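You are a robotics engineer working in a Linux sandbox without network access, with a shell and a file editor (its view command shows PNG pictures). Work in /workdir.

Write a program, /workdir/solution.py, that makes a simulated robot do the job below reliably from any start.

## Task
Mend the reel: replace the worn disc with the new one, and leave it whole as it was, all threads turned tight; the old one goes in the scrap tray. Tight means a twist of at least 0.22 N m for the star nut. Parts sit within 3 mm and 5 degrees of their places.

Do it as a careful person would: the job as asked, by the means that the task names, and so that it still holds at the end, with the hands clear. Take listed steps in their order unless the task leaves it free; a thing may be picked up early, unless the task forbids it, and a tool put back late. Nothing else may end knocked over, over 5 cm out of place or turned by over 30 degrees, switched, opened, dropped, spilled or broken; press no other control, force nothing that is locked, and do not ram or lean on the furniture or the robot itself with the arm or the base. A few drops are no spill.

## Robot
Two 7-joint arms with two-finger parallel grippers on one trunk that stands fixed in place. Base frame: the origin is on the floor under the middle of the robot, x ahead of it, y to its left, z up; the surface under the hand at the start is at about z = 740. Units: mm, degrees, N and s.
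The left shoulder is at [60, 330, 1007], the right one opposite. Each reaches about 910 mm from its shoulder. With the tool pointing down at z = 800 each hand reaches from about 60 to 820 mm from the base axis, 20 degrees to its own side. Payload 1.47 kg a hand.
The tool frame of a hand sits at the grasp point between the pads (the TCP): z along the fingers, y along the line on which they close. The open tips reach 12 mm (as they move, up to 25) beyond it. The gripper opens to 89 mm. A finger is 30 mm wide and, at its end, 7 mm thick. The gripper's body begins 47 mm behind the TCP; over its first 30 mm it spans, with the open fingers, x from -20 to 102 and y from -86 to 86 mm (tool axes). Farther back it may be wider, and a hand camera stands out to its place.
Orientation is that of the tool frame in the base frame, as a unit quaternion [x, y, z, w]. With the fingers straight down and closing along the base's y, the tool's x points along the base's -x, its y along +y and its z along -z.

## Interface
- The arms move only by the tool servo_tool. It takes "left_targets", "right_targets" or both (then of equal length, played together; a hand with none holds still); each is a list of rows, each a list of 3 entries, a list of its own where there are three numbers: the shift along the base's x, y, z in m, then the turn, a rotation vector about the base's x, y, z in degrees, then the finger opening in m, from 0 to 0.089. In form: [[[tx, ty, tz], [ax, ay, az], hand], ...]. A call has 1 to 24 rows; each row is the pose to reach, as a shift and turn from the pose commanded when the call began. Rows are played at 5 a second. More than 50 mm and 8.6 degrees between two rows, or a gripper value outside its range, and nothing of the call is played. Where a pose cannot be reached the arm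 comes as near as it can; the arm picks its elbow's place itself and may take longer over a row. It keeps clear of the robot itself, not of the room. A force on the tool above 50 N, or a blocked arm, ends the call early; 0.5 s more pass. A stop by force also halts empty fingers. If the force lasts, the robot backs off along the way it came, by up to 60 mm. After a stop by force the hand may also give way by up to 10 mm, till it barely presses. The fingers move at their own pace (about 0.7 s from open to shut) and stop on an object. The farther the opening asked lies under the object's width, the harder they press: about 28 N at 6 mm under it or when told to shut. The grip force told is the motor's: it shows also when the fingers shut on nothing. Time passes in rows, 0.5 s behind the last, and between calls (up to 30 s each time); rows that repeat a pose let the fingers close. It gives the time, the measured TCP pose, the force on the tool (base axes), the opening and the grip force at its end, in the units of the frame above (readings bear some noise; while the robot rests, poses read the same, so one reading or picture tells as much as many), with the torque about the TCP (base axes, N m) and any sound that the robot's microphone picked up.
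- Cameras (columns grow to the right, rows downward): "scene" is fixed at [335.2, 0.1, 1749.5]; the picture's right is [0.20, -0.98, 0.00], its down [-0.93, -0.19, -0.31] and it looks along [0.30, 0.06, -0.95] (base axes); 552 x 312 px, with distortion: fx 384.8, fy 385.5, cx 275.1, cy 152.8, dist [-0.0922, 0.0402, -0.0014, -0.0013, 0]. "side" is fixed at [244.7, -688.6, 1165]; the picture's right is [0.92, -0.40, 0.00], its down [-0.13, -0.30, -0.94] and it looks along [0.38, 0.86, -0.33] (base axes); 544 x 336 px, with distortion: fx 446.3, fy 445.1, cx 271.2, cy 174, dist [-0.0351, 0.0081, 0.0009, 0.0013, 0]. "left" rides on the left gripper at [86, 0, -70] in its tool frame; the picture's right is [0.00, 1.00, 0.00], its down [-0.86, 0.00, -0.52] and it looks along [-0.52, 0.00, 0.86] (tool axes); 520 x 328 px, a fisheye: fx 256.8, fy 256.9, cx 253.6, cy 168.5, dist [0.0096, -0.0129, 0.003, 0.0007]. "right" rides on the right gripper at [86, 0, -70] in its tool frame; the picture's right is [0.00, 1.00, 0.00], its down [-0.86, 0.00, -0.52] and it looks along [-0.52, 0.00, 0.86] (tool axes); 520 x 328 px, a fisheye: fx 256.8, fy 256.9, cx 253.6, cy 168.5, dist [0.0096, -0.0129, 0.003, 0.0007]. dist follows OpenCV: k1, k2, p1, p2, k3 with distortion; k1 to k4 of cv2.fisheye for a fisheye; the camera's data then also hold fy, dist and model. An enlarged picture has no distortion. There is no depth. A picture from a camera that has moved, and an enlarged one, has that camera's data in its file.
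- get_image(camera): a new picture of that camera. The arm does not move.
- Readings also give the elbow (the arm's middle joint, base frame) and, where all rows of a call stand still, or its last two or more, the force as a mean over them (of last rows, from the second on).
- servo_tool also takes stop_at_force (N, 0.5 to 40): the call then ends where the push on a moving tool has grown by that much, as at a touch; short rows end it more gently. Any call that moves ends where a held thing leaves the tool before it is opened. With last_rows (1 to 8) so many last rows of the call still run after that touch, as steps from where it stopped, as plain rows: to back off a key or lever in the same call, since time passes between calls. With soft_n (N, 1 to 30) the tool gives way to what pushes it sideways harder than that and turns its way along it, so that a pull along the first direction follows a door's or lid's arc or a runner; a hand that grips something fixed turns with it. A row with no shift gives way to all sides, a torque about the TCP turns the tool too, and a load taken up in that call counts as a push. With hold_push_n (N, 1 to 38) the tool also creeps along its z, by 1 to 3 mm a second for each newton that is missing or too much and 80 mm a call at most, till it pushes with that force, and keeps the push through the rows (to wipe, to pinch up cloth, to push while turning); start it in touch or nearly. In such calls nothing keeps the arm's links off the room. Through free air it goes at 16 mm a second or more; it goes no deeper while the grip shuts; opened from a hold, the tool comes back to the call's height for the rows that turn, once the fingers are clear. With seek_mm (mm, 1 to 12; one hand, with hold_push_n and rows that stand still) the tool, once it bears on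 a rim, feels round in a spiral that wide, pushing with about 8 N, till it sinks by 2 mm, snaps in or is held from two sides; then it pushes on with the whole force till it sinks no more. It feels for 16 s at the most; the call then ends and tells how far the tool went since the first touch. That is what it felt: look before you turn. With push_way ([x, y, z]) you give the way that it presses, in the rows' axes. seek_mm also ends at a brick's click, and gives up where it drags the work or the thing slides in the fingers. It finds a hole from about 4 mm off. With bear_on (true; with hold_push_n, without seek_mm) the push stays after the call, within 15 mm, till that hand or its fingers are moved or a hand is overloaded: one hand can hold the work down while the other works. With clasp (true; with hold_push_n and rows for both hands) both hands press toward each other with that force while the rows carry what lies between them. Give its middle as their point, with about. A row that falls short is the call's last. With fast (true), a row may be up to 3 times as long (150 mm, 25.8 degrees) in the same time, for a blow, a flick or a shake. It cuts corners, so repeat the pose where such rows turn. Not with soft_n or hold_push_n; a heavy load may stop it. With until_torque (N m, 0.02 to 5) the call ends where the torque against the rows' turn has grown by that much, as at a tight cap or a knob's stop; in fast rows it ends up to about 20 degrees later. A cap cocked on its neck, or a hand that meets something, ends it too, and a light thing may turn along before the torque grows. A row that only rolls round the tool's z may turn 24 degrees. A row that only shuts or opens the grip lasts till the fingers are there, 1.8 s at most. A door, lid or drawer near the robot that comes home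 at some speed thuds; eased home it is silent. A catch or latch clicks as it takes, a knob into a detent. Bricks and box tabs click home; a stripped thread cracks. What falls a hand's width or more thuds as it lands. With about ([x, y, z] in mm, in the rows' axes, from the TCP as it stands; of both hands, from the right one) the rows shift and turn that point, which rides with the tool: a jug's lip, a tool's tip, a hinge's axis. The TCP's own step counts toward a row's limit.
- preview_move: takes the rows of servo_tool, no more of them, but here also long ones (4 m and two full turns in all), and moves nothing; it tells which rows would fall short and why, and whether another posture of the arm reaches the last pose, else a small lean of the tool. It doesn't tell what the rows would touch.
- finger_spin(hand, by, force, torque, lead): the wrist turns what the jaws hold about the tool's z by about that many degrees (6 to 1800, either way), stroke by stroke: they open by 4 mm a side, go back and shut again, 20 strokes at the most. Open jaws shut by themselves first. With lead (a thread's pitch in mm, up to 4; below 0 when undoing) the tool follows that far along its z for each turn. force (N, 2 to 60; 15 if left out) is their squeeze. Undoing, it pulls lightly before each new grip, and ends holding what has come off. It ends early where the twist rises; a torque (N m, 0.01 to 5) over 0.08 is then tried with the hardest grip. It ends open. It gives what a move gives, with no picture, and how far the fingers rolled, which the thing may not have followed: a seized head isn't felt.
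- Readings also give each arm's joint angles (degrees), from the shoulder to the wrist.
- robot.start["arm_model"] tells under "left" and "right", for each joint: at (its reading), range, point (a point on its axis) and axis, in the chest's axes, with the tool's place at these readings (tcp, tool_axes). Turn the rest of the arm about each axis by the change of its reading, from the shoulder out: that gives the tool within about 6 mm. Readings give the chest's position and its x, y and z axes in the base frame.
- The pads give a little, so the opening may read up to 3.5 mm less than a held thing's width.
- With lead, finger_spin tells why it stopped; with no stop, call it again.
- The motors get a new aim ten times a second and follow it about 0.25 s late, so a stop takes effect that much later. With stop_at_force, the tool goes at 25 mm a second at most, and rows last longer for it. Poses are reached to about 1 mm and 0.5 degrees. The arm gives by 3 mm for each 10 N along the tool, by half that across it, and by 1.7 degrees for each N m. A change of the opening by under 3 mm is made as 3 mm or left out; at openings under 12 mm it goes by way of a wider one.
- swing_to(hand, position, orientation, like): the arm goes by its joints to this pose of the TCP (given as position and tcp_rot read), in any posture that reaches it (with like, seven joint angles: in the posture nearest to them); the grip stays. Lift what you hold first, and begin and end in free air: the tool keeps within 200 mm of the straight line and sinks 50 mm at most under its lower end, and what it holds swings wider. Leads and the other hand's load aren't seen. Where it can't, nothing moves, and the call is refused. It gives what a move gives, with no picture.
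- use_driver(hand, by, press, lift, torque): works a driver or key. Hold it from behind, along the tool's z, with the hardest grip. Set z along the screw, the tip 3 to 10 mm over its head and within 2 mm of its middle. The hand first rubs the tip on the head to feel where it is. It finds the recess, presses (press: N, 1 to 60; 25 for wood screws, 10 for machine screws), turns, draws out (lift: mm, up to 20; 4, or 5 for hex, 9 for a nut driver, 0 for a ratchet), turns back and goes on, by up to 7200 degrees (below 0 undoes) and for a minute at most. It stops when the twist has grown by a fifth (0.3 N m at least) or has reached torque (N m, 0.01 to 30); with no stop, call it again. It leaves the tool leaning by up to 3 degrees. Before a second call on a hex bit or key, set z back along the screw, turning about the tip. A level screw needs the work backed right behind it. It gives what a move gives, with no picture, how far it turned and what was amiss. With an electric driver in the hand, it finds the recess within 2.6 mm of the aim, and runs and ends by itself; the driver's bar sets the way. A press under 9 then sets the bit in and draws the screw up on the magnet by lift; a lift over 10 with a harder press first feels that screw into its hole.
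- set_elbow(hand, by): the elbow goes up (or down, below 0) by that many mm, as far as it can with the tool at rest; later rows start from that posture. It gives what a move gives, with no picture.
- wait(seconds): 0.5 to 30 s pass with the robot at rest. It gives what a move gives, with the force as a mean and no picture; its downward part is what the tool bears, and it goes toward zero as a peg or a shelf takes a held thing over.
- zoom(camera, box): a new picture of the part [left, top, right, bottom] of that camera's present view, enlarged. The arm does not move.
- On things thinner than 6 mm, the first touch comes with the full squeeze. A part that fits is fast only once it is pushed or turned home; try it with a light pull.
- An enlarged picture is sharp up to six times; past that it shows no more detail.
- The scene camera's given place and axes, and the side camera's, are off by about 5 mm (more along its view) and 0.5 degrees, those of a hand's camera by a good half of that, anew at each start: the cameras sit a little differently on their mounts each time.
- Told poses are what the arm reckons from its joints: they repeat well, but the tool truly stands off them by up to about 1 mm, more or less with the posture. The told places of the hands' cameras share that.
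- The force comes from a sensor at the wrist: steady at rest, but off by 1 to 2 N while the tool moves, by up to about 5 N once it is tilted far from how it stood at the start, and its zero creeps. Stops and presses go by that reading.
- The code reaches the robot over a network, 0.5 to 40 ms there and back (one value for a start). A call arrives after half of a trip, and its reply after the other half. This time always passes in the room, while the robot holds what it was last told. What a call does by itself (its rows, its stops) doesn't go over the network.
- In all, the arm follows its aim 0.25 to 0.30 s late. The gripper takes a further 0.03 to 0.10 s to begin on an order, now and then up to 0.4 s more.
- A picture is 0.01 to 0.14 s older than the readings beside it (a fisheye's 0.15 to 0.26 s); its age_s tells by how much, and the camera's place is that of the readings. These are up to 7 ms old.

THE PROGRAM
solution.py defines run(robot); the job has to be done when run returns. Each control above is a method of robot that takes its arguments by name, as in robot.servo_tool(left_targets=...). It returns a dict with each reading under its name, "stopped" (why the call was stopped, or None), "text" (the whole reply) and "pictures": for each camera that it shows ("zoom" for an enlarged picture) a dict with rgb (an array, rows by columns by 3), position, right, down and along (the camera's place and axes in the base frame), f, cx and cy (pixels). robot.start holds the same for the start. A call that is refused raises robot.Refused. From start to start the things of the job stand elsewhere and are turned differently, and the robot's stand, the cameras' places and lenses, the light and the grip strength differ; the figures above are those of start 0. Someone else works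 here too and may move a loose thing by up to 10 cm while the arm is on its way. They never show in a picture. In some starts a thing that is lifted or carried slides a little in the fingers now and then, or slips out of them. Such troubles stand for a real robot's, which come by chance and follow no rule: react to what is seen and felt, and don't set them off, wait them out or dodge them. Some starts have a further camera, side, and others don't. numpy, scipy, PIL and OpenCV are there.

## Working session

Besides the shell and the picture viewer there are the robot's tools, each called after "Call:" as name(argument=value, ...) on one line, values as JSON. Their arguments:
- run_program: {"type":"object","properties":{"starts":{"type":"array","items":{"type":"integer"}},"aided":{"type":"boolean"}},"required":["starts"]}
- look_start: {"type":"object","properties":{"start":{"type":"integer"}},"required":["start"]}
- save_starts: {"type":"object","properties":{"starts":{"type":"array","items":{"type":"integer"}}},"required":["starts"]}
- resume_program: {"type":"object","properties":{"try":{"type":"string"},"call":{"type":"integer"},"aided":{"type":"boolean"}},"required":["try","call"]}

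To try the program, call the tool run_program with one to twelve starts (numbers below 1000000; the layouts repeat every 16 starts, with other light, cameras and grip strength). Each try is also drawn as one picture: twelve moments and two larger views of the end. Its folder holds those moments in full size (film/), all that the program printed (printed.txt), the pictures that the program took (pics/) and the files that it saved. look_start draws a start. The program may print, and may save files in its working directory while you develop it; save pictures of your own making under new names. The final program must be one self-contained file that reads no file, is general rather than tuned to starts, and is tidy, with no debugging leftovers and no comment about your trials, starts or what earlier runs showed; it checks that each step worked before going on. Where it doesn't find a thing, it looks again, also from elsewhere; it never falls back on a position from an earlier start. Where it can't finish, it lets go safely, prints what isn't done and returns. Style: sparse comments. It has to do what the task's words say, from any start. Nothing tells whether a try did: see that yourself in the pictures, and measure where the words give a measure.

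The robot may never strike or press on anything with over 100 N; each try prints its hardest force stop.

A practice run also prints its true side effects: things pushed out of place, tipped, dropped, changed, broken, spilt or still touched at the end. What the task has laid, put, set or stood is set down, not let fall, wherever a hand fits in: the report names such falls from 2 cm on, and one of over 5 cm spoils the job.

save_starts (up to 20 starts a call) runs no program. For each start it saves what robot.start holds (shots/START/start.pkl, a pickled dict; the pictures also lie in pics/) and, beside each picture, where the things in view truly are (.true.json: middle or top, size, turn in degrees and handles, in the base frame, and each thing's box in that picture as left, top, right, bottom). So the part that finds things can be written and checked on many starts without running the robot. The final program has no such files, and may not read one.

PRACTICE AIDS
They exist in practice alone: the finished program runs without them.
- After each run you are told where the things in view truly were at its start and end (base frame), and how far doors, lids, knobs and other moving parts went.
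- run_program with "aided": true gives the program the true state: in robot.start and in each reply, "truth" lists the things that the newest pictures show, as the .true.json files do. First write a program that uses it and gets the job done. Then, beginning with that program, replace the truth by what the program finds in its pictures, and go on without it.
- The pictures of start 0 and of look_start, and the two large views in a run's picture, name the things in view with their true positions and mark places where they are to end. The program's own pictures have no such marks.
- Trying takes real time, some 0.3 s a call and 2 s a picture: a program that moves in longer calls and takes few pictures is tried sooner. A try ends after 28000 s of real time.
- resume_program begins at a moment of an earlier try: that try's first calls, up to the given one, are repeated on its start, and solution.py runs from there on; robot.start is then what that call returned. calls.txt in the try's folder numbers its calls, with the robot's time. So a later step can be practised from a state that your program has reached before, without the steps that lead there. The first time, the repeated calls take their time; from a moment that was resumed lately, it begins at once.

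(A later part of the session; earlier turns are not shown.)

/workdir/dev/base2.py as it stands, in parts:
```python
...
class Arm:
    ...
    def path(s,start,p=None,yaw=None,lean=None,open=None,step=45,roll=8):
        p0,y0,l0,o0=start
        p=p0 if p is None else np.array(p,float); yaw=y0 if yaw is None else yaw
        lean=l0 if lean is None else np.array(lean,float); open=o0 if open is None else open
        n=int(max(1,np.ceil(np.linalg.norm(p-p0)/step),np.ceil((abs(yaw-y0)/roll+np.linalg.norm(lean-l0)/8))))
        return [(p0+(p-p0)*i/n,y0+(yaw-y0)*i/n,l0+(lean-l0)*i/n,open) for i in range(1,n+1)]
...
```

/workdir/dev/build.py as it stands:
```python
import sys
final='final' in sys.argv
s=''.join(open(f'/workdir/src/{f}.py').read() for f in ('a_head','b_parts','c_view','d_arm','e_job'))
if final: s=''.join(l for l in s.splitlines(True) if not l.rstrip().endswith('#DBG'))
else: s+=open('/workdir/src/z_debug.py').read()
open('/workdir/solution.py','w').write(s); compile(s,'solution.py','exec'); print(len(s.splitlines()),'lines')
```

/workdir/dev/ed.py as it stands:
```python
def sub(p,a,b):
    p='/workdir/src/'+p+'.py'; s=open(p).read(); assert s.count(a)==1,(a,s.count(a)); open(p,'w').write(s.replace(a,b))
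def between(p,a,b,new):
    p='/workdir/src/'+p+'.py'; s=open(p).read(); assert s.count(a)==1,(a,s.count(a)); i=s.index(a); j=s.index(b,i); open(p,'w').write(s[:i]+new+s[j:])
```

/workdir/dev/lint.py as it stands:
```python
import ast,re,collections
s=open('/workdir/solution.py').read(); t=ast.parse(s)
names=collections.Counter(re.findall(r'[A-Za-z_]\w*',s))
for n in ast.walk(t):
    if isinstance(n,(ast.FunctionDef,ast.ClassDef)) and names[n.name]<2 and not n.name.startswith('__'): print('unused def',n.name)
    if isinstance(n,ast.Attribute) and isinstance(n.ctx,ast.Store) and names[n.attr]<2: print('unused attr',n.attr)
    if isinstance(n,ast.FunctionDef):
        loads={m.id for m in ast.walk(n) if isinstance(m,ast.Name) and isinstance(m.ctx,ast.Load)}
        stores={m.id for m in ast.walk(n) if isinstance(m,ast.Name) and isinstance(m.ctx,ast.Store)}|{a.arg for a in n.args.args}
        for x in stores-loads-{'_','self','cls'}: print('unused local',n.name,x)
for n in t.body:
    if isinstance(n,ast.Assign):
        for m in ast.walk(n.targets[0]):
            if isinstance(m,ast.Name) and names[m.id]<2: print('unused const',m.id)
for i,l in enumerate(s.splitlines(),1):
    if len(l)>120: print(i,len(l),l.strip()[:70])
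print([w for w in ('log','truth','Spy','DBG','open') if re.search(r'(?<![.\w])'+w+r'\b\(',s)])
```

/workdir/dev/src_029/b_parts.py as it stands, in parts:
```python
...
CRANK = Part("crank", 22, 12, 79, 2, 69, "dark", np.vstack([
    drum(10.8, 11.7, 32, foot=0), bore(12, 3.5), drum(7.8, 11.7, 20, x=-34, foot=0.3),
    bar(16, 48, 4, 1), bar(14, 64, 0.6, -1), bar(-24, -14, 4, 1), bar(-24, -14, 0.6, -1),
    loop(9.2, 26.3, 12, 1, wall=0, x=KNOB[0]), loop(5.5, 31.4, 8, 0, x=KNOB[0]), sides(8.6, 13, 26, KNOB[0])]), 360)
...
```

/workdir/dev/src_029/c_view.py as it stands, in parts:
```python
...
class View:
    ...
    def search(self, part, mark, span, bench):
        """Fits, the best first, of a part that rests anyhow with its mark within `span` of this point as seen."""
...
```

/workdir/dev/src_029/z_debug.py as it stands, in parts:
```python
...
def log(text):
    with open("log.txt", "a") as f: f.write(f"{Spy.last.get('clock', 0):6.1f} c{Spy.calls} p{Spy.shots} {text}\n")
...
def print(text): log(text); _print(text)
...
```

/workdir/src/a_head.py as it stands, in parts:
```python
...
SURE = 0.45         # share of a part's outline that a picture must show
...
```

```bash
cd /workdir; cat > dev/margins.py <<'E'
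import sys,glob,re,numpy as np,collections
D=collections.defaultdict(list)
for pat in sys.argv[1:]:
  for f in sorted(glob.glob(f'runs/{pat}_start*/log.txt')):
    st=re.search(r'(\d+_start\d+)',f).group(1)
    for l in open(f):
        for key,rx in (('reel score',r' reel .*score ([\d.]+)'),('calib score',r'calibrate .*score ([\d.]+)'),('again',r'again ([\d.]+)'),
            ('crank yaw',r'bench .* crank (-?[\d.]+)'),('crank score',r'bench .* score ([\d.]+)'),('bench',r'bench ([\d.]+) crank'),('proud',r'proud (-?[\d.]+)')):
            m=re.search(rx,l)
            if m: D[key].append((float(m.group(1)),st))
        m=re.search(r'mounted\? ([a-z ]+) \+(-?[\d.]+) yaw (-?[\d.]+) score ([\d.]+) T\[(\d+), (-?\d+)\] z(\d+)',l) or re.search(r'mounted\? ([a-z ]+) \+(-?[\d.]+) yaw (-?[\d.]+) score ([\d.]+)',l)
        if m:
            D['mounted score '+m.group(1)].append((float(m.group(4)),st))
            if float(m.group(4))>.36: D['mounted rise '+m.group(1)].append((float(m.group(2)),st))
        m=re.search(r'level\? ([a-z ]+) \[.*score ([\d.]+)',l)
        if m: D['level '+m.group(1)].append((float(m.group(2)),st))
        m=re.search(r'held ([a-z ]+) \[.*score ([\d.]+)',l)
        if m: D['held '+m.group(1)].append((float(m.group(2)),st))
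        m=re.search(r' tight \[([^\]]*)\] w ([\d.]+) ([\d.]+)',l)
        if m:
            t=np.array(m.group(1).split(),float); D['tight mean3'].append((t[-3:].mean(),st)); D['tight max'].append((t.max(),st)); D['yield'].append((float(m.group(3))-float(m.group(2)),st))
        m=re.search(r'home ([a-z ]+) .*over goal (-?[\d.]+)',l)
        if m: D['home '+m.group(1)].append((float(m.group(2)),st))
for k in sorted(D):
    v=sorted(D[k]); a=np.array([x for x,_ in v])
    print(f'{k:26s} n{len(a):4d} low {a[:4].round(2)} med {np.median(a):.2f} high {a[-3:].round(2)}  {v[0][1]} {v[-1][1]}')
E
python3 dev/margins.py 030 031
```

```text
again                      n  41 low [0.   0.09 0.14 0.15] med 0.55 high [1.36 1.73 2.08]  030_start90 031_start310
bench                      n  24 low [738.64 738.74 738.74 738.94] med 739.44 high [739.74 740.84 741.04]  030_start84 030_start91
calib score                n 123 low [0.63 0.65 0.65 0.65] med 0.75 high [0.84 0.84 0.86]  030_start91 030_start81
crank score                n  24 low [0.25 0.26 0.26 0.26] med 0.29 high [0.31 0.31 0.32]  030_start85 031_start303
crank yaw                  n  24 low [-90.9 -90.5 -90.5 -90.5] med -90.05 high [-89.6 -89.4 -89.1]  030_start80 031_start305
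held collar                n  48 low [0.69 0.71 0.73 0.73] med 0.76 high [0.78 0.78 0.78]  030_start89 031_start309
held crank                 n  49 low [0.39 0.41 0.42 0.42] med 0.46 high [0.51 0.52 0.54]  030_start85 030_start82
held new disc              n  47 low [0.68 0.7  0.7  0.71] med 0.78 high [0.82 0.83 0.83]  031_start303 031_start304
held spool                 n  50 low [0.59 0.6  0.6  0.62] med 0.68 high [0.73 0.74 0.75]  030_start82 030_start81
held star nut              n  48 low [0.69 0.69 0.7  0.72] med 0.77 high [0.81 0.81 0.81]  030_start86 031_start307
home collar                n  24 low [-1.1 -0.6 -0.5 -0.5] med -0.05 high [0.4 0.6 0.8]  030_start87 030_start91
home crank                 n  26 low [-1.2 -0.8 -0.8 -0.7] med -0.15 high [0.1 0.1 0.1]  030_start82 031_start310
home new disc              n  24 low [-1.  -0.8 -0.8 -0.7] med -0.60 high [-0.4 -0.4 -0.4]  031_start301 031_start311
home spool                 n  24 low [-0.6 -0.6 -0.5 -0.5] med 0.00 high [0.9 1.5 2.8]  030_start89 030_start85
home star nut              n  24 low [-1.7 -1.1 -0.9 -0.9] med -0.40 high [0.1 0.2 3.2]  030_start84 031_start310
level collar               n  72 low [0.73 0.74 0.75 0.75] med 0.80 high [0.83 0.83 0.85]  031_start303 030_start84
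level crank                n  77 low [0.44 0.47 0.49 0.5 ] med 0.61 high [0.68 0.68 0.69]  030_start89 031_start311
level new disc             n  64 low [0.12 0.16 0.53 0.55] med 0.68 high [0.82 0.82 0.83]  031_start307 030_start203
level spool                n  77 low [0.13 0.59 0.6  0.62] med 0.76 high [0.83 0.84 0.86]  031_start311 030_start85
level star nut             n  71 low [0.83 0.83 0.83 0.83] med 0.87 high [0.88 0.88 0.89]  030_start82 030_start90
level worn disc            n  24 low [0.7  0.72 0.72 0.73] med 0.80 high [0.85 0.85 0.86]  030_start87 031_start310
mounted rise collar        n  48 low [-2.2 -1.  -0.5 -0.5] med 0.75 high [1.8 2.  2. ]  030_start86 031_start305
mounted rise crank         n  50 low [-1.1 -0.6  0.3  0.6] med 1.80 high [3.3 3.5 3.5]  031_start301 031_start311
mounted rise new disc      n  25 low [-1.2 -0.7 -0.5 -0.5] med 0.50 high [1.8 1.8 2. ]  030_start86 031_start301
mounted rise spool         n  49 low [-1.7 -1.7 -1.4 -1.4] med 0.80 high [2.  3.1 3.5]  030_start86 030_start81
mounted rise star nut      n  24 low [-2.  -1.7 -1.7 -1.7] med -0.20 high [1.  1.1 1.6]  030_start82 031_start308
mounted rise worn disc     n  24 low [-2.4 -2.2 -1.7 -1.5] med 0.40 high [2.1 2.1 2.4]  031_start310 030_start203
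mounted score collar       n  48 low [0.59 0.59 0.61 0.61] med 0.68 high [0.76 0.77 0.77]  030_start91 031_start311
mounted score crank        n  50 low [0.38 0.39 0.41 0.41] med 0.47 high [0.53 0.53 0.54]  031_start301 030_start81
mounted score new disc     n  25 low [0.41 0.44 0.44 0.45] med 0.50 high [0.54 0.56 0.57]  030_start91 031_start307
mounted score spool        n  49 low [0.47 0.5  0.53 0.53] med 0.59 high [0.67 0.67 0.7 ]  030_start87 031_start311
mounted score star nut     n  24 low [0.7  0.72 0.74 0.74] med 0.78 high [0.82 0.82 0.84]  030_start80 031_start308
mounted score worn disc    n  24 low [0.43 0.47 0.48 0.52] med 0.57 high [0.63 0.63 0.65]  031_start310 031_start311
proud                      n  24 low [-0.4 -0.3 -0.3 -0.2] med 0.00 high [0.2 0.3 0.4]  030_start91 030_start87
reel score                 n  24 low [0.6  0.6  0.61 0.61] med 0.65 high [0.69 0.69 0.7 ]  030_start86 031_start311
tight max                  n  24 low [41. 41. 42. 43.] med 46.00 high [51. 52. 55.]  030_start82 031_start307
tight mean3                n  24 low [35.67 36.   36.   36.33] med 39.33 high [43.67 43.67 44.67]  031_start308 031_start307
yield                      n  24 low [-0.5  0.   0.   0. ] med 0.20 high [0.5 0.7 0.7]  031_start309 031_start304
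```

```bash
cd /workdir && grep -v "swing\|   ->\|calibrate\|hover" runs/031_start310/log.txt | sed -E 's/ +/ /g' | cut -c1-150 | awk '/DONE put on the collar/{on=1} on' | head -30; python3 - <<'E'
import glob,re,numpy as np,collections
A=collections.defaultdict(list)
for f in sorted(glob.glob('runs/0[12][0-9]_start*/log.txt')+glob.glob('runs/03*_start*/log.txt')):
    if int(f[5:8])<17: continue
    ax=None
    for l in open(f):
        m=re.search(r'lens error left .*place \[([^\]]*)\]',l)
        if m and ax is None: ax=np.array(m.group(1).split(),float)[:2]
        m=re.search(r'mounted\? ([a-z ]+) \+(-?[\d.]+) yaw (-?[\d.]+) score ([\d.]+) ?(T\[(\d+), (-?\d+)\] z(\d+))?',l)
        if m and ax is not None and ('T[' in open(f).read()):
            on=m.group(5) and np.hypot(float(m.group(6))-ax[0],float(m.group(7))-ax[1])<18 and float(m.group(8))>770
            if m.group(5) is None and m.group(1).endswith('disc'): on=None
            A[m.group(1),on if on is None else bool(on)].append(float(m.group(4)))
for k in sorted(A,key=str):
    a=np.sort(A[k]); print(k,len(a),a[:5],a[-5:])
E
```

```text
 389.8 c246 p51 DONE put on the collar
 391.6 c248 p52 level? star nut [507.4 153. 739.6] -> [507.5 153. 739.6] yaw 90.0 score 0.87 
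 392.9 c251 p54 level? star nut [507.5 153. 739.6] -> [506.9 152.4 739.6] yaw 90.0 score 0.83 
 398.4 c255 p55 held star nut [507.2 152.4 739.8] x -0.6 z -1.1 tilt 0.0 yaw 0.0 score 0.75 
 402.3 c258 p56 held star nut [640.8 99.3 857.9] x -1.1 z -0.5 tilt 0.0 yaw 0.0 score 0.70 
 403.9 c259 p56 home star nut [640.3 99.2 877.1] over goal 3.2
 494.2 c309 p56 stop [640.8 100.8 868.1] F [-1. -0.1 -0.2] the torque grew by the amount asked; the commanded pose is 
 494.2 c309 p56 screw rise 0.0 F [-1. -0.1 -0.2] w 33.2
 505.6 c321 p56 tight [ 0 0 13 18 15 25 28 36 35 45] w 32.8 33.2
 516.8 c327 p56 proud 0.00
 516.8 c327 p56 DONE screw on the star nut and tighten it
 519.3 c328 p56 The reel is mended.
('collar', False) 1 [0.13] [0.13]
('collar', True) 106 [0.59 0.59 0.61 0.61 0.61] [0.77 0.77 0.77 0.78 0.79]
('crank', False) 1 [0.13] [0.13]
('crank', True) 112 [0.39 0.4  0.41 0.41 0.41] [0.53 0.53 0.54 0.54 0.56]
('new disc', False) 3 [0.09 0.1  0.12] [0.09 0.1  0.12]
('new disc', True) 51 [0.41 0.41 0.41 0.42 0.43] [0.56 0.57 0.57 0.58 0.61]
('spool', True) 116 [0.47 0.48 0.49 0.5  0.51] [0.66 0.67 0.68 0.69 0.7 ]
('star nut', False) 4 [0.14 0.14 0.15 0.15] [0.14 0.14 0.15 0.15]
('star nut', True) 55 [0.64 0.7  0.71 0.73 0.73] [0.82 0.82 0.82 0.83 0.83]
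('worn disc', None) 12 [0.08 0.09 0.09 0.09 0.1 ] [0.12 0.12 0.13 0.13 0.13]
('worn disc', True) 62 [0.39 0.42 0.45 0.48 0.48] [0.62 0.62 0.62 0.63 0.64]
```

```bash
cd /workdir && python3 - <<'E'
import sys; sys.path.insert(0,'dev')
from ed import sub, between
sub('a_head','CHANCE = 0.2 ','FAINT = 0.29        # of one that is partly hidden\nCHANCE = 0.2 ')
sub('e_job','if score > SURE - 0.09 else None','if score > FAINT else None')
sub('e_job','if score < SURE - 0.1 or abs(tilt)','if score < FAINT or abs(tilt)')
sub('e_job','''        if score < SURE:
            return None
        if not arm.calibrated:''','''        if score < (SURE - 0.07 if part is CRANK else SURE):
            return None
        if not arm.calibrated:''')
E
grep -n "SURE\|FAINT" src/*.py | cut -c1-140; python3 dev/build.py && python3 -c "import solution"
```

```text
src/a_head.py:29:SURE = 0.45         # share of a part's outline that a picture must show
src/a_head.py:30:FAINT = 0.29        # of one that is partly hidden
src/e_job.py:345:            if score < SURE:
src/e_job.py:364:        if score < SURE:
src/e_job.py:398:        return Sighting(seat + height * UP, turned(yaw), True) if score > FAINT else None
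src/e_job.py:406:        if score < (SURE - 0.07 if part is CRANK else SURE):
src/e_job.py:434:        if score < SURE - 0.05:
src/e_job.py:453:            if score < (SURE - 0.12 if part is CRANK else SURE):
src/e_job.py:623:        if score < FAINT or abs(tilt) > 8 or abs(x + z) > 4:
1590 lines
```

Call:
run_program(starts=[312,313,314,315,316,317,318,319,320,321,322,323])

```text
start 312: the program ran to its end; ended at 503 s after 305 calls; force stops 0; side effects: none; picture: runs/032_start312/film.png
truly, at the start (base frame, mm): new disc middle [408.0, 42.0, 744.0], turned 70.0 degrees; reel spool middle [590.0, 50.0, 802.0], turned -90.0 degrees; reel crank middle [590.0, 36.0, 835.0], turned -90.0 degrees; spring collar middle [590.0, 50.0, 836.0], turned -90.0 degrees; star nut middle [590.0, 50.0, 847.0], turned -90.0 degrees; worn disc middle [590.0, 50.0, 780.0], turned -90.0 degrees; scrap tray top [634.0, -238.0, 744.0], turned -121.0 degrees; scrap tray middle [634.0, -238.0, 752.0], turned -121.0 degrees
truly, at the end (base frame, mm): new disc middle [590.0, 50.0, 780.0], turned 74.0 degrees; reel spool middle [590.0, 50.0, 802.0], turned -161.0 degrees; reel crank middle [590.0, 37.0, 835.0], turned -92.0 degrees; spring collar middle [590.0, 51.0, 836.0], turned -91.0 degrees; star nut middle [590.0, 50.0, 847.0], turned -11.0 degrees; worn disc middle [637.0, -239.0, 748.0], turned -69.0 degrees; scrap tray top [634.0, -238.0, 744.0], turned -121.0 degrees; scrap tray middle [634.0, -238.0, 752.0], turned -121.0 degrees
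The reel is mended.

start 313: the program ran to its end; ended at 523 s after 306 calls; force stops 0; side effects: none; picture: runs/032_start313/film.png
truly, at the start (base frame, mm): new disc middle [477.0, -2.0, 744.0], turned 33.0 degrees; reel spool middle [590.0, 50.0, 802.0], turned -90.0 degrees; reel crank middle [590.0, 36.0, 835.0], turned -90.0 degrees; spring collar middle [590.0, 50.0, 836.0], turned -90.0 degrees; star nut middle [590.0, 50.0, 847.0], turned -90.0 degrees; worn disc middle [590.0, 50.0, 780.0], turned -90.0 degrees; scrap tray top [574.0, -191.0, 744.0], turned 66.0 degrees; scrap tray middle [574.0, -191.0, 752.0], turned 66.0 degrees
truly, at the end (base frame, mm): new disc middle [590.0, 50.0, 780.0], turned 15.0 degrees; reel spool middle [590.0, 50.0, 802.0], turned -90.0 degrees; reel crank middle [590.0, 37.0, 835.0], turned -91.0 degrees; spring collar middle [590.0, 51.0, 836.0], turned -107.0 degrees; star nut middle [590.0, 50.0, 847.0], turned 51.0 degrees; worn disc middle [576.0, -193.0, 748.0], turned -89.0 degrees; scrap tray top [574.0, -191.0, 744.0], turned 66.0 degrees; scrap tray middle [574.0, -191.0, 752.0], turned 66.0 degrees
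The reel is mended.

start 314: the program ran to its end; ended at 498 s after 318 calls; force stops 0; side effects: none; picture: runs/032_start314/film.png
truly, at the start (base frame, mm): new disc middle [501.0, -183.0, 744.0], turned -138.0 degrees; reel spool middle [590.0, 100.0, 802.0], turned -90.0 degrees; reel crank middle [590.0, 86.0, 835.0], turned -90.0 degrees; spring collar middle [590.0, 100.0, 836.0], turned -90.0 degrees; star nut middle [590.0, 100.0, 847.0], turned -90.0 degrees; worn disc middle [590.0, 100.0, 780.0], turned -90.0 degrees; scrap tray top [691.0, -177.0, 744.0], turned -56.0 degrees; scrap tray middle [691.0, -177.0, 752.0], turned -56.0 degrees
truly, at the end (base frame, mm): new disc middle [590.0, 100.0, 780.0], turned -135.0 degrees; reel spool middle [590.0, 100.0, 802.0], turned -90.0 degrees; reel crank middle [590.0, 87.0, 835.0], turned -91.0 degrees; spring collar middle [590.0, 100.0, 836.0], turned -90.0 degrees; star nut middle [590.0, 100.0, 847.0], turned 173.0 degrees; worn disc middle [694.0, -177.0, 748.0], turned -60.0 degrees; scrap tray top [691.0, -177.0, 744.0], turned -56.0 degrees
Trying again: the new disc slipped out of the fingers
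The reel is mended.

start 315: the program ran to its end; ended at 496 s after 312 calls; force stops 0; side effects: none; picture: runs/032_start315/film.png
truly, at the start (base frame, mm): new disc middle [770.0, -57.0, 744.0], turned -179.0 degrees; reel spool middle [690.0, 150.0, 802.0], turned -90.0 degrees; reel crank middle [690.0, 136.0, 835.0], turned -90.0 degrees; spring collar middle [690.0, 150.0, 836.0], turned -90.0 degrees; star nut middle [690.0, 150.0, 847.0], turned -90.0 degrees; worn disc middle [690.0, 150.0, 780.0], turned -90.0 degrees; scrap tray top [612.0, -79.0, 744.0], turned -61.0 degrees; scrap tray middle [612.0, -79.0, 752.0], turned -61.0 degrees
truly, at the end (base frame, mm): new disc middle [690.0, 150.0, 780.0], turned 139.0 degrees; reel spool middle [690.0, 150.0, 802.0], turned -89.0 degrees; reel crank middle [690.0, 137.0, 835.0], turned -90.0 degrees; spring collar middle [690.0, 150.0, 836.0], turned -91.0 degrees; star nut middle [690.0, 150.0, 847.0], turned -69.0 degrees; worn disc middle [614.0, -82.0, 748.0], turned -91.0 degrees; scrap tray top [612.0, -79.0, 744.0], turned -61.0 degrees
The reel is mended.

start 316: the program ran to its end; ended at 481 s after 307 calls; force stops 0; side effects: none; picture: runs/032_start316/film.png
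truly, at the start (base frame, mm): new disc middle [499.0, 51.0, 744.0], turned 4.0 degrees; reel spool middle [590.0, 50.0, 802.0], turned -90.0 degrees; reel crank middle [590.0, 36.0, 835.0], turned -90.0 degrees; spring collar middle [590.0, 50.0, 836.0], turned -90.0 degrees; star nut middle [590.0, 50.0, 847.0], turned -90.0 degrees; worn disc middle [590.0, 50.0, 780.0], turned -90.0 degrees; scrap tray top [589.0, -188.0, 744.0], turned 143.0 degrees; scrap tray middle [589.0, -188.0, 752.0], turned 143.0 degrees
truly, at the end (base frame, mm): new disc middle [590.0, 50.0, 780.0], turned 3.0 degrees; reel spool middle [590.0, 50.0, 802.0], turned -161.0 degrees; reel crank middle [590.0, 37.0, 835.0], turned -91.0 degrees; spring collar middle [590.0, 51.0, 836.0], turned -91.0 degrees; star nut middle [590.0, 50.0, 847.0], turned 171.0 degrees; worn disc middle [590.0, -190.0, 748.0], turned -90.0 degrees; scrap tray top [589.0, -188.0, 744.0], turned 143.0 degrees; scrap tray middle [589.0, -188.0, 752.0], turned 143.0 degrees
Trying again: the fingers did not close on the new disc
The reel is mended.

start 317: the program ran to its end; ended at 455 s after 289 calls; force stops 0; side effects: none; picture: runs/032_start317/film.png
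truly, at the start (base frame, mm): new disc middle [486.0, 29.0, 744.0], turned 119.0 degrees; reel spool middle [590.0, 150.0, 802.0], turned -90.0 degrees; reel crank middle [590.0, 136.0, 835.0], turned -90.0 degrees; spring collar middle [590.0, 150.0, 836.0], turned -90.0 degrees; star nut middle [590.0, 150.0, 847.0], turned -90.0 degrees; worn disc middle [590.0, 150.0, 780.0], turned -90.0 degrees; scrap tray top [533.0, -116.0, 744.0], turned -170.0 degrees; scrap tray middle [533.0, -116.0, 752.0], turned -170.0 degrees
truly, at the end (base frame, mm): new disc middle [590.0, 150.0, 780.0], turned 118.0 degrees; reel spool middle [590.0, 150.0, 802.0], turned -155.0 degrees; reel crank middle [590.0, 137.0, 835.0], turned -91.0 degrees; spring collar middle [590.0, 151.0, 836.0], turned -90.0 degrees; star nut middle [590.0, 150.0, 847.0], turned 174.0 degrees; worn disc middle [534.0, -118.0, 748.0], turned -79.0 degrees; scrap tray top [533.0, -116.0, 744.0], turned -170.0 degrees
The reel is mended.

start 318: the program ran to its end; ended at 462 s after 281 calls; force stops 0; side effects: none; picture: runs/032_start318/film.png
truly, at the start (base frame, mm): new disc middle [631.0, 30.0, 744.0], turned 103.0 degrees; reel spool middle [640.0, 200.0, 802.0], turned -90.0 degrees; reel crank middle [640.0, 186.0, 835.0], turned -90.0 degrees; spring collar middle [640.0, 200.0, 836.0], turned -90.0 degrees; star nut middle [640.0, 200.0, 847.0], turned -90.0 degrees; worn disc middle [640.0, 200.0, 780.0], turned -90.0 degrees; scrap tray top [583.0, -89.0, 744.0], turned -114.0 degrees; scrap tray middle [583.0, -89.0, 752.0], turned -114.0 degrees
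truly, at the end (base frame, mm): new disc middle [640.0, 200.0, 780.0], turned 105.0 degrees; reel spool middle [640.0, 200.0, 802.0], turned -91.0 degrees; reel crank middle [640.0, 187.0, 835.0], turned -91.0 degrees; spring collar middle [640.0, 200.0, 836.0], turned -92.0 degrees; star nut middle [640.0, 200.0, 847.0], turned 171.0 degrees; worn disc middle [584.0, -91.0, 748.0], turned -89.0 degrees; scrap tray top [583.0, -89.0, 744.0], turned -114.0 degrees
The reel is mended.

start 319: the program ran to its end; ended at 480 s after 291 calls; force stops 0; side effects: none; picture: runs/032_start319/film.png
truly, at the start (base frame, mm): new disc middle [607.0, -1.0, 744.0], turned 146.0 degrees; reel spool middle [640.0, 150.0, 802.0], turned -90.0 degrees; reel crank middle [640.0, 136.0, 835.0], turned -90.0 degrees; spring collar middle [640.0, 150.0, 836.0], turned -90.0 degrees; star nut middle [640.0, 150.0, 847.0], turned -90.0 degrees; worn disc middle [640.0, 150.0, 780.0], turned -90.0 degrees; scrap tray top [560.0, -145.0, 744.0], turned -57.0 degrees; scrap tray middle [560.0, -145.0, 752.0], turned -57.0 degrees
truly, at the end (base frame, mm): new disc middle [640.0, 150.0, 780.0], turned 128.0 degrees; reel spool middle [640.0, 150.0, 802.0], turned 150.0 degrees; reel crank middle [640.0, 137.0, 835.0], turned -90.0 degrees; spring collar middle [640.0, 151.0, 836.0], turned -91.0 degrees; star nut middle [640.0, 150.0, 847.0], turned -9.0 degrees; worn disc middle [559.0, -149.0, 748.0], turned -90.0 degrees; scrap tray top [560.0, -145.0, 744.0], turned -57.0 degrees; scrap tray middle [560.0, -145.0, 752.0], turned -57.0 degrees
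The reel is mended.

start 320: the program ran to its end; ended at 506 s after 300 calls; force stops 0; side effects: none; picture: runs/032_start320/film.png
truly, at the start (base frame, mm): new disc middle [604.0, -8.0, 744.0], turned 118.0 degrees; reel spool middle [590.0, 150.0, 802.0], turned -90.0 degrees; reel crank middle [590.0, 136.0, 835.0], turned -90.0 degrees; spring collar middle [590.0, 150.0, 836.0], turned -90.0 degrees; star nut middle [590.0, 150.0, 847.0], turned -90.0 degrees; worn disc middle [590.0, 150.0, 780.0], turned -90.0 degrees; scrap tray top [658.0, -152.0, 744.0], turned -81.0 degrees; scrap tray middle [658.0, -152.0, 752.0], turned -81.0 degrees
truly, at the end (base frame, mm): new disc middle [590.0, 150.0, 780.0], turned 146.0 degrees; reel spool middle [590.0, 150.0, 802.0], turned -90.0 degrees; reel crank middle [590.0, 137.0, 835.0], turned -89.0 degrees; spring collar middle [590.0, 151.0, 836.0], turned -91.0 degrees; star nut middle [590.0, 150.0, 847.0], turned 171.0 degrees; worn disc middle [657.0, -155.0, 748.0], turned -89.0 degrees; scrap tray top [658.0, -152.0, 744.0], turned -81.0 degrees
The reel is mended.

start 321: the program ran to its end; ended at 519 s after 324 calls; force stops 0; side effects: none; picture: runs/032_start321/film.png
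truly, at the start (base frame, mm): new disc middle [509.0, -244.0, 744.0], turned 130.0 degrees; reel spool middle [590.0, 50.0, 802.0], turned -90.0 degrees; reel crank middle [590.0, 36.0, 835.0], turned -90.0 degrees; spring collar middle [590.0, 50.0, 836.0], turned -90.0 degrees; star nut middle [590.0, 50.0, 847.0], turned -90.0 degrees; worn disc middle [590.0, 50.0, 780.0], turned -90.0 degrees; scrap tray top [696.0, -198.0, 744.0], turned -88.0 degrees; scrap tray middle [696.0, -198.0, 752.0], turned -88.0 degrees
truly, at the end (base frame, mm): new disc middle [590.0, 50.0, 780.0], turned 136.0 degrees; reel spool middle [590.0, 50.0, 802.0], turned -161.0 degrees; reel crank middle [590.0, 37.0, 835.0], turned -91.0 degrees; spring collar middle [590.0, 51.0, 836.0], turned -91.0 degrees; star nut middle [590.0, 50.0, 847.0], turned 51.0 degrees; worn disc middle [700.0, -200.0, 748.0], turned -49.0 degrees; scrap tray top [696.0, -198.0, 744.0], turned -88.0 degrees
The reel is mended.

start 322: the program ran to its end; ended at 486 s after 293 calls; force stops 0; side effects: none; picture: runs/032_start322/film.png
truly, at the start (base frame, mm): new disc middle [646.0, 45.0, 744.0], turned 178.0 degrees; reel spool middle [640.0, 200.0, 802.0], turned -90.0 degrees; reel crank middle [640.0, 186.0, 835.0], turned -90.0 degrees; spring collar middle [640.0, 200.0, 836.0], turned -90.0 degrees; star nut middle [640.0, 200.0, 847.0], turned -90.0 degrees; worn disc middle [640.0, 200.0, 780.0], turned -90.0 degrees; scrap tray top [653.0, -77.0, 744.0], turned 180.0 degrees; scrap tray middle [653.0, -77.0, 752.0], turned 180.0 degrees
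truly, at the end (base frame, mm): new disc middle [640.0, 200.0, 780.0], turned 176.0 degrees; reel spool middle [640.0, 200.0, 802.0], turned 160.0 degrees; reel crank middle [640.0, 187.0, 835.0], turned -91.0 degrees; spring collar middle [640.0, 200.0, 836.0], turned -91.0 degrees; star nut middle [640.0, 200.0, 847.0], turned 172.0 degrees; worn disc middle [652.0, -81.0, 748.0], turned -90.0 degrees; scrap tray top [653.0, -77.0, 744.0], turned 180.0 degrees
The reel is mended.

start 323: the program ran to its end; ended at 533 s after 319 calls; force stops 0; side effects: none; picture: runs/032_start323/film.png
truly, at the start (base frame, mm): new disc middle [545.0, -9.0, 744.0], turned 163.0 degrees; reel spool middle [640.0, 100.0, 802.0], turned -90.0 degrees; reel crank middle [640.0, 86.0, 835.0], turned -90.0 degrees; spring collar middle [640.0, 100.0, 836.0], turned -90.0 degrees; star nut middle [640.0, 100.0, 847.0], turned -90.0 degrees; worn disc middle [640.0, 100.0, 780.0], turned -90.0 degrees; scrap tray top [664.0, -145.0, 744.0], turned 105.0 degrees; scrap tray middle [664.0, -145.0, 752.0], turned 105.0 degrees
truly, at the end (base frame, mm): new disc middle [640.0, 100.0, 780.0], turned 166.0 degrees; reel spool middle [640.0, 100.0, 802.0], turned -91.0 degrees; reel crank middle [640.0, 87.0, 835.0], turned -91.0 degrees; spring collar middle [640.0, 100.0, 836.0], turned -90.0 degrees; star nut middle [640.0, 100.0, 847.0], turned -67.0 degrees; worn disc middle [663.0, -150.0, 748.0], turned -77.0 degrees; scrap tray top [664.0, -145.0, 744.0], turned 105.0 degrees
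Trying again: the star nut slipped out of the fingers
The reel is mended.
```

```bash
cd /workdir && python3 dev/margins.py 032 | grep "tight\|proud\|again\|yield" | cut -c1-130; python3 dev/build.py final && python3 dev/lint.py; grep -c "DBG\|truth\|log(f" solution.py; cp solution.py dev/final_033.py; diff dev/final_029.py solution.py | grep '^[>]' | cut -c1-130
```

```text
again                      n  21 low [0.01 0.11 0.24 0.24] med 0.44 high [1.01 1.39 1.97]  032_start314 032_start321
proud                      n  12 low [-0.4 -0.4 -0.3 -0.3] med 0.05 high [0.1 0.2 0.3]  032_start316 032_start314
tight max                  n  12 low [40. 42. 43. 43.] med 44.50 high [47. 48. 49.]  032_start317 032_start313
tight mean3                n  12 low [36.33 36.33 37.33 37.33] med 38.83 high [40.   41.67 42.  ]  032_start312 032_start321
yield                      n  12 low [-0.7 -0.6  0.   0. ] med 0.00 high [0.3 0.4 0.5]  032_start317 032_start316
1530 lines
unused def run
[]
0
> LENS_ERROR = 15     # how far a hand camera may sit from its told place
> FAINT = 0.29        # of one that is partly hidden
>         self.sides = itertools.cycle((90, 60, 120))     # from which to calibrate, another at each attempt
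>         if arm.pose[2] >= z - 1:
>             return
>         on_reel = self.axis is not None and apart(arm.pose, self.axis) < 25
>         if on_reel and arm.part:
>             self.draw_off(arm, z)
>             return
>         if abs(arm.pose[4]) > 2 and arm.pose[2] < self.bench + RUN_IN and not on_reel:
>             arm.move(arm.pose[:3] - RUN_IN * arm.rotation.apply(UP), step=15)
>         arm.move(arm.within_reach([*arm.pose[:2], z], *arm.pose[3:]), step=15 if arm.part else 25)
> 
>     def draw_off(self, arm, z):
>         """Slide the held part up the spindle; if it catches, slide it back and let go."""
>         part, start = arm.part, arm.pose[2]
>         if not arm.move(z=z, step=5, stop_at_force=15):
>             arm.lower(start, force=25)
>             arm.release()
>             raise Missed(f"the {part.name} caught on the spindle")
>     def calibrate(self, arm, part, near, height):
>         seen, side = [], next(arm.sides)
>         for yaw in (side, side + 180, side):
>             self.hover(arm, near, yaw * arm.sign, height=height)
>             view = arm.close_up(near + part.height * UP, part.extent + 2 * LENS_ERROR + 5)
>             found, _, score = fit_level(view, part, near, 2 * LENS_ERROR, depth=LENS_ERROR)
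>             seen.append((view, found + part.height * UP))
>         top = (seen[1][1][2] + seen[2][1][2]) / 2
>         before, opposite, after = (view.at_height(face, top) for view, face in seen)
>         if apart(before, after) > 3.5:
>         place = np.append((opposite + after)[:2] / 2, near[2])
>         arm.lens_error = arm.rotation.inv().apply(place + part.height * UP - after)
>         found, _, score = fit_level(arm.close_up(place, 75), NUT, place, 45, depth=LENS_ERROR)
>         return Sighting(seat + height * UP, turned(yaw), True) if score > FAINT else None
>         place, yaw, score = fit_level(view, part, near.place, span, near.yaw, min(30, part.period),
>                                       depth=0 if arm.calibrated else LENS_ERROR)
>         if score < (SURE - 0.07 if part is CRANK else SURE):
>             return None
>         if not arm.calibrated:
>             place = self.calibrate(arm, part, np.append(place[:2], near.place[2]), TRAVEL)
>         return Sighting(place, turned(yaw))
>         if score < FAINT or abs(tilt) > 8 or abs(x + z) > 4:
>             back = 15 + 3 * grasp.tilt     # from where the fingers hide none of the tray
>             self.hover(arm, place + back * turned(grasp.yaw)[:, 0], grasp.yaw, grasp.tilt)
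>             if apart(self.tray, place) < 15:
>                 self.set_down(arm, np.append(self.tray, self.bench + TRAY_FLOOR), grasp.yaw, grasp.tilt)
```

Call:
run_program(starts=[1000,1001,1002,1003,1004,1005,1006,1007,1008,1009,1010,1011])

```text
start 1000: the program ran to its end; ended at 508 s after 306 calls; force stops 0; side effects: none; picture: runs/033_start1000/film.png
truly, at the start (base frame, mm): new disc middle [408.0, 42.0, 744.0], turned 70.0 degrees; reel spool middle [590.0, 50.0, 802.0], turned -90.0 degrees; reel crank middle [590.0, 36.0, 835.0], turned -90.0 degrees; spring collar middle [590.0, 50.0, 836.0], turned -90.0 degrees; star nut middle [590.0, 50.0, 847.0], turned -90.0 degrees; worn disc middle [590.0, 50.0, 780.0], turned -90.0 degrees; scrap tray top [634.0, -238.0, 744.0], turned -121.0 degrees; scrap tray middle [634.0, -238.0, 752.0], turned -121.0 degrees
truly, at the end (base frame, mm): new disc middle [590.0, 50.0, 780.0], turned 76.0 degrees; reel spool middle [590.0, 50.0, 802.0], turned -136.0 degrees; reel crank middle [590.0, 37.0, 835.0], turned -92.0 degrees; spring collar middle [590.0, 51.0, 836.0], turned -92.0 degrees; star nut middle [590.0, 50.0, 847.0], turned 54.0 degrees; worn disc middle [637.0, -239.0, 748.0], turned -70.0 degrees; scrap tray top [634.0, -238.0, 744.0], turned -121.0 degrees; scrap tray middle [634.0, -238.0, 752.0], turned -121.0 degrees
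The reel is mended.

start 1001: the program ran to its end; ended at 485 s after 296 calls; force stops 0; side effects: none; picture: runs/033_start1001/film.png
truly, at the start (base frame, mm): new disc middle [477.0, -2.0, 744.0], turned 33.0 degrees; reel spool middle [590.0, 50.0, 802.0], turned -90.0 degrees; reel crank middle [590.0, 36.0, 835.0], turned -90.0 degrees; spring collar middle [590.0, 50.0, 836.0], turned -90.0 degrees; star nut middle [590.0, 50.0, 847.0], turned -90.0 degrees; worn disc middle [590.0, 50.0, 780.0], turned -90.0 degrees; scrap tray top [574.0, -191.0, 744.0], turned 66.0 degrees; scrap tray middle [574.0, -191.0, 752.0], turned 66.0 degrees
truly, at the end (base frame, mm): new disc middle [590.0, 50.0, 780.0], turned 15.0 degrees; reel spool middle [590.0, 50.0, 802.0], turned -91.0 degrees; reel crank middle [590.0, 37.0, 835.0], turned -91.0 degrees; spring collar middle [590.0, 50.0, 836.0], turned -92.0 degrees; star nut middle [590.0, 50.0, 847.0], turned 167.0 degrees; worn disc middle [572.0, -196.0, 748.0], turned -89.0 degrees; scrap tray top [574.0, -191.0, 744.0], turned 66.0 degrees; scrap tray middle [574.0, -191.0, 752.0], turned 66.0 degrees
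The reel is mended.

start 1002: the program ran to its end; ended at 464 s after 299 calls; force stops 0; side effects: none; picture: runs/033_start1002/film.png
truly, at the start (base frame, mm): new disc middle [501.0, -183.0, 744.0], turned -138.0 degrees; reel spool middle [590.0, 100.0, 802.0], turned -90.0 degrees; reel crank middle [590.0, 86.0, 835.0], turned -90.0 degrees; spring collar middle [590.0, 100.0, 836.0], turned -90.0 degrees; star nut middle [590.0, 100.0, 847.0], turned -90.0 degrees; worn disc middle [590.0, 100.0, 780.0], turned -90.0 degrees; scrap tray top [691.0, -177.0, 744.0], turned -56.0 degrees
truly, at the end (base frame, mm): new disc middle [590.0, 100.0, 780.0], turned -135.0 degrees; reel spool middle [590.0, 100.0, 802.0], turned -91.0 degrees; reel crank middle [590.0, 87.0, 835.0], turned -91.0 degrees; spring collar middle [590.0, 100.0, 836.0], turned -36.0 degrees; star nut middle [590.0, 100.0, 847.0], turned 167.0 degrees; worn disc middle [694.0, -177.0, 748.0], turned -59.0 degrees; scrap tray top [691.0, -177.0, 744.0], turned -56.0 degrees
Trying again: the collar slipped out of the fingers
Trying again: the spool slipped out of the fingers
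The reel is mended.

start 1003: the program ran to its end; ended at 536 s after 331 calls; force stops 0; side effects: none; picture: runs/033_start1003/film.png
truly, at the start (base frame, mm): new disc middle [770.0, -57.0, 744.0], turned -179.0 degrees; reel spool middle [690.0, 150.0, 802.0], turned -90.0 degrees; reel crank middle [690.0, 136.0, 835.0], turned -90.0 degrees; spring collar middle [690.0, 150.0, 836.0], turned -90.0 degrees; star nut middle [690.0, 150.0, 847.0], turned -90.0 degrees; worn disc middle [690.0, 150.0, 780.0], turned -90.0 degrees; scrap tray top [612.0, -79.0, 744.0], turned -61.0 degrees; scrap tray middle [612.0, -79.0, 752.0], turned -61.0 degrees
truly, at the end (base frame, mm): new disc middle [690.0, 150.0, 780.0], turned -178.0 degrees; reel spool middle [690.0, 150.0, 802.0], turned -90.0 degrees; reel crank middle [690.0, 137.0, 835.0], turned -91.0 degrees; spring collar middle [690.0, 150.0, 836.0], turned -91.0 degrees; star nut middle [690.0, 150.0, 847.0], turned -72.0 degrees; worn disc middle [613.0, -81.0, 748.0], turned -89.0 degrees; scrap tray top [612.0, -79.0, 744.0], turned -61.0 degrees
The reel is mended.

start 1004: the program ran to its end; ended at 484 s after 300 calls; force stops 0; side effects: none; picture: runs/033_start1004/film.png
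truly, at the start (base frame, mm): new disc middle [499.0, 51.0, 744.0], turned 4.0 degrees; reel spool middle [590.0, 50.0, 802.0], turned -90.0 degrees; reel crank middle [590.0, 36.0, 835.0], turned -90.0 degrees; spring collar middle [590.0, 50.0, 836.0], turned -90.0 degrees; star nut middle [590.0, 50.0, 847.0], turned -90.0 degrees; worn disc middle [590.0, 50.0, 780.0], turned -90.0 degrees; scrap tray top [589.0, -188.0, 744.0], turned 143.0 degrees; scrap tray middle [589.0, -188.0, 752.0], turned 143.0 degrees
truly, at the end (base frame, mm): new disc middle [590.0, 50.0, 780.0], turned 4.0 degrees; reel spool middle [590.0, 50.0, 802.0], turned -101.0 degrees; reel crank middle [590.0, 37.0, 835.0], turned -91.0 degrees; spring collar middle [590.0, 51.0, 836.0], turned -91.0 degrees; star nut middle [590.0, 50.0, 847.0], turned 176.0 degrees; worn disc middle [588.0, -192.0, 748.0], turned -13.0 degrees; scrap tray top [589.0, -188.0, 744.0], turned 143.0 degrees; scrap tray middle [589.0, -188.0, 752.0], turned 143.0 degrees
Trying again: the worn disc slipped out of the fingers
The reel is mended.

start 1005: the program ran to its end; ended at 518 s after 324 calls; force stops 0; side effects: none; picture: runs/033_start1005/film.png
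truly, at the start (base frame, mm): new disc middle [486.0, 29.0, 744.0], turned 119.0 degrees; reel spool middle [590.0, 150.0, 802.0], turned -90.0 degrees; reel crank middle [590.0, 136.0, 835.0], turned -90.0 degrees; spring collar middle [590.0, 150.0, 836.0], turned -90.0 degrees; star nut middle [590.0, 150.0, 847.0], turned -90.0 degrees; worn disc middle [590.0, 150.0, 780.0], turned -90.0 degrees; scrap tray top [533.0, -116.0, 744.0], turned -170.0 degrees; scrap tray middle [533.0, -116.0, 752.0], turned -170.0 degrees
truly, at the end (base frame, mm): new disc middle [590.0, 150.0, 780.0], turned 118.0 degrees; reel spool middle [590.0, 150.0, 802.0], turned -86.0 degrees; reel crank middle [590.0, 137.0, 835.0], turned -91.0 degrees; spring collar middle [590.0, 151.0, 836.0], turned -97.0 degrees; star nut middle [590.0, 150.0, 847.0], turned 172.0 degrees; worn disc middle [534.0, -117.0, 748.0], turned -89.0 degrees; scrap tray top [533.0, -116.0, 744.0], turned -170.0 degrees
Trying again: the fingers did not close on the collar
The reel is mended.

start 1006: the program ran to its end; ended at 534 s after 304 calls; force stops 0; side effects: none; picture: runs/033_start1006/film.png
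truly, at the start (base frame, mm): new disc middle [631.0, 30.0, 744.0], turned 103.0 degrees; reel spool middle [640.0, 200.0, 802.0], turned -90.0 degrees; reel crank middle [640.0, 186.0, 835.0], turned -90.0 degrees; spring collar middle [640.0, 200.0, 836.0], turned -90.0 degrees; star nut middle [640.0, 200.0, 847.0], turned -90.0 degrees; worn disc middle [640.0, 200.0, 780.0], turned -90.0 degrees; scrap tray top [583.0, -89.0, 744.0], turned -114.0 degrees; scrap tray middle [583.0, -89.0, 752.0], turned -114.0 degrees
truly, at the end (base frame, mm): new disc middle [640.0, 200.0, 780.0], turned 104.0 degrees; reel spool middle [640.0, 200.0, 802.0], turned -91.0 degrees; reel crank middle [640.0, 187.0, 835.0], turned -90.0 degrees; spring collar middle [640.0, 201.0, 836.0], turned -95.0 degrees; star nut middle [640.0, 200.0, 847.0], turned 172.0 degrees; worn disc middle [583.0, -90.0, 748.0], turned -90.0 degrees; scrap tray top [583.0, -89.0, 744.0], turned -114.0 degrees
Trying again: the fingers did not close on the crank
The reel is mended.

start 1007: the program ran to its end; ended at 469 s after 304 calls; force stops 0; side effects: none; picture: runs/033_start1007/film.png
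truly, at the start (base frame, mm): new disc middle [607.0, -1.0, 744.0], turned 146.0 degrees; reel spool middle [640.0, 150.0, 802.0], turned -90.0 degrees; reel crank middle [640.0, 136.0, 835.0], turned -90.0 degrees; spring collar middle [640.0, 150.0, 836.0], turned -90.0 degrees; star nut middle [640.0, 150.0, 847.0], turned -90.0 degrees; scrap tray top [560.0, -146.0, 744.0], turned -57.0 degrees; scrap tray middle [560.0, -146.0, 752.0], turned -57.0 degrees
truly, at the end (base frame, mm): new disc middle [640.0, 150.0, 780.0], turned 101.0 degrees; reel spool middle [640.0, 150.0, 802.0], turned -90.0 degrees; reel crank middle [640.0, 137.0, 835.0], turned -91.0 degrees; spring collar middle [640.0, 150.0, 836.0], turned -86.0 degrees; star nut middle [640.0, 150.0, 847.0], turned -69.0 degrees; worn disc middle [560.0, -148.0, 748.0], turned -103.0 degrees; scrap tray top [560.0, -146.0, 744.0], turned -57.0 degrees; scrap tray middle [560.0, -146.0, 752.0], turned -57.0 degrees
Trying again: the fingers did not close on the new disc
The reel is mended.

start 1008: the program ran to its end; ended at 513 s after 299 calls; force stops 0; side effects: none; picture: runs/033_start1008/film.png
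truly, at the start (base frame, mm): new disc middle [604.0, -8.0, 744.0], turned 118.0 degrees; reel spool middle [590.0, 150.0, 802.0], turned -90.0 degrees; reel crank middle [590.0, 136.0, 835.0], turned -90.0 degrees; spring collar middle [590.0, 150.0, 836.0], turned -90.0 degrees; star nut middle [590.0, 150.0, 847.0], turned -90.0 degrees; worn disc middle [590.0, 150.0, 780.0], turned -90.0 degrees; scrap tray top [658.0, -152.0, 744.0], turned -81.0 degrees
truly, at the end (base frame, mm): new disc middle [590.0, 150.0, 780.0], turned 148.0 degrees; reel spool middle [590.0, 151.0, 802.0], turned -151.0 degrees; reel crank middle [590.0, 137.0, 835.0], turned -90.0 degrees; spring collar middle [590.0, 151.0, 836.0], turned -92.0 degrees; star nut middle [590.0, 150.0, 847.0], turned 171.0 degrees; worn disc middle [658.0, -156.0, 748.0], turned -90.0 degrees; scrap tray top [658.0, -152.0, 744.0], turned -81.0 degrees
The reel is mended.

start 1009: the program ran to its end; ended at 517 s after 319 calls; force stops 0; side effects: none; picture: runs/033_start1009/film.png
truly, at the start (base frame, mm): new disc middle [509.0, -244.0, 744.0], turned 130.0 degrees; reel spool middle [590.0, 50.0, 802.0], turned -90.0 degrees; reel crank middle [590.0, 36.0, 835.0], turned -90.0 degrees; spring collar middle [590.0, 50.0, 836.0], turned -90.0 degrees; star nut middle [590.0, 50.0, 847.0], turned -90.0 degrees; worn disc middle [590.0, 50.0, 780.0], turned -90.0 degrees; scrap tray top [696.0, -198.0, 744.0], turned -88.0 degrees
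truly, at the end (base frame, mm): new disc middle [590.0, 50.0, 780.0], turned 123.0 degrees; reel spool middle [590.0, 50.0, 802.0], turned -90.0 degrees; reel crank middle [590.0, 37.0, 835.0], turned -91.0 degrees; spring collar middle [590.0, 51.0, 836.0], turned -93.0 degrees; star nut middle [590.0, 50.0, 847.0], turned 168.0 degrees; worn disc middle [699.0, -200.0, 748.0], turned -59.0 degrees; scrap tray top [696.0, -198.0, 744.0], turned -88.0 degrees
The reel is mended.

start 1010: the program ran to its end; ended at 533 s after 320 calls; force stops 0; side effects: none; picture: runs/033_start1010/film.png
truly, at the start (base frame, mm): new disc middle [646.0, 45.0, 744.0], turned 178.0 degrees; reel spool middle [640.0, 200.0, 802.0], turned -90.0 degrees; reel crank middle [640.0, 186.0, 835.0], turned -90.0 degrees; spring collar middle [640.0, 200.0, 836.0], turned -90.0 degrees; star nut middle [640.0, 200.0, 847.0], turned -90.0 degrees; scrap tray top [653.0, -77.0, 744.0], turned 180.0 degrees; scrap tray middle [653.0, -77.0, 752.0], turned 180.0 degrees
truly, at the end (base frame, mm): new disc middle [640.0, 200.0, 780.0], turned 178.0 degrees; reel spool middle [640.0, 200.0, 802.0], turned -91.0 degrees; reel crank middle [640.0, 187.0, 835.0], turned -92.0 degrees; spring collar middle [640.0, 201.0, 836.0], turned -90.0 degrees; star nut middle [640.0, 200.0, 847.0], turned 171.0 degrees; worn disc middle [655.0, -79.0, 748.0], turned -89.0 degrees; scrap tray top [653.0, -77.0, 744.0], turned 180.0 degrees
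Trying again: the crank slipped out of the fingers
The reel is mended.

start 1011: the program ran to its end; ended at 480 s after 303 calls; force stops 0; side effects: none; picture: runs/033_start1011/film.png
truly, at the start (base frame, mm): new disc middle [545.0, -9.0, 744.0], turned 163.0 degrees; reel spool middle [640.0, 100.0, 802.0], turned -90.0 degrees; reel crank middle [640.0, 86.0, 835.0], turned -90.0 degrees; spring collar middle [640.0, 100.0, 836.0], turned -90.0 degrees; star nut middle [640.0, 100.0, 847.0], turned -90.0 degrees; worn disc middle [640.0, 100.0, 780.0], turned -90.0 degrees; scrap tray top [664.0, -145.0, 744.0], turned 105.0 degrees
truly, at the end (base frame, mm): new disc middle [640.0, 100.0, 780.0], turned 165.0 degrees; reel spool middle [640.0, 100.0, 802.0], turned -90.0 degrees; reel crank middle [640.0, 87.0, 835.0], turned -90.0 degrees; spring collar middle [640.0, 100.0, 836.0], turned -90.0 degrees; star nut middle [640.0, 100.0, 847.0], turned -66.0 degrees; worn disc middle [665.0, -147.0, 748.0], turned -90.0 degrees; scrap tray top [664.0, -145.0, 744.0], turned 105.0 degrees
The reel is mended.
```

```bash
cd /workdir; cmp solution.py runs/033_start1011/solution.py && cmp solution.py dev/final_033.py && echo "same file as run 033"; python3 dev/lint.py; grep -n "^import\|^from" solution.py; grep -c "DBG\|truth\|log(f\|Spy\|Skew\|Butter" solution.py; for d in runs/033_start*; do echo "$d: $(tr '\n' '|' < $d/printed.txt)"; done
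```

```text
same file as run 033
unused def run
[]
6:import itertools
7:from contextlib import suppress
8:from dataclasses import dataclass
9:from functools import partial
11:import cv2
12:import numpy as np
13:from scipy.spatial.transform import Rotation
0
runs/033_start1000: The reel is mended.|
runs/033_start1001: The reel is mended.|
runs/033_start1002: Trying again: the collar slipped out of the fingers|Trying again: the spool slipped out of the fingers|The reel is mended.|
runs/033_start1003: The reel is mended.|
runs/033_start1004: Trying again: the worn disc slipped out of the fingers|The reel is mended.|
runs/033_start1005: Trying again: the fingers did not close on the collar|The reel is mended.|
runs/033_start1006: Trying again: the fingers did not close on the crank|The reel is mended.|
runs/033_start1007: Trying again: the fingers did not close on the new disc|The reel is mended.|
runs/033_start1008: The reel is mended.|
runs/033_start1009: The reel is mended.|
runs/033_start1010: Trying again: the crank slipped out of the fingers|The reel is mended.|
runs/033_start1011: The reel is mended.|
```

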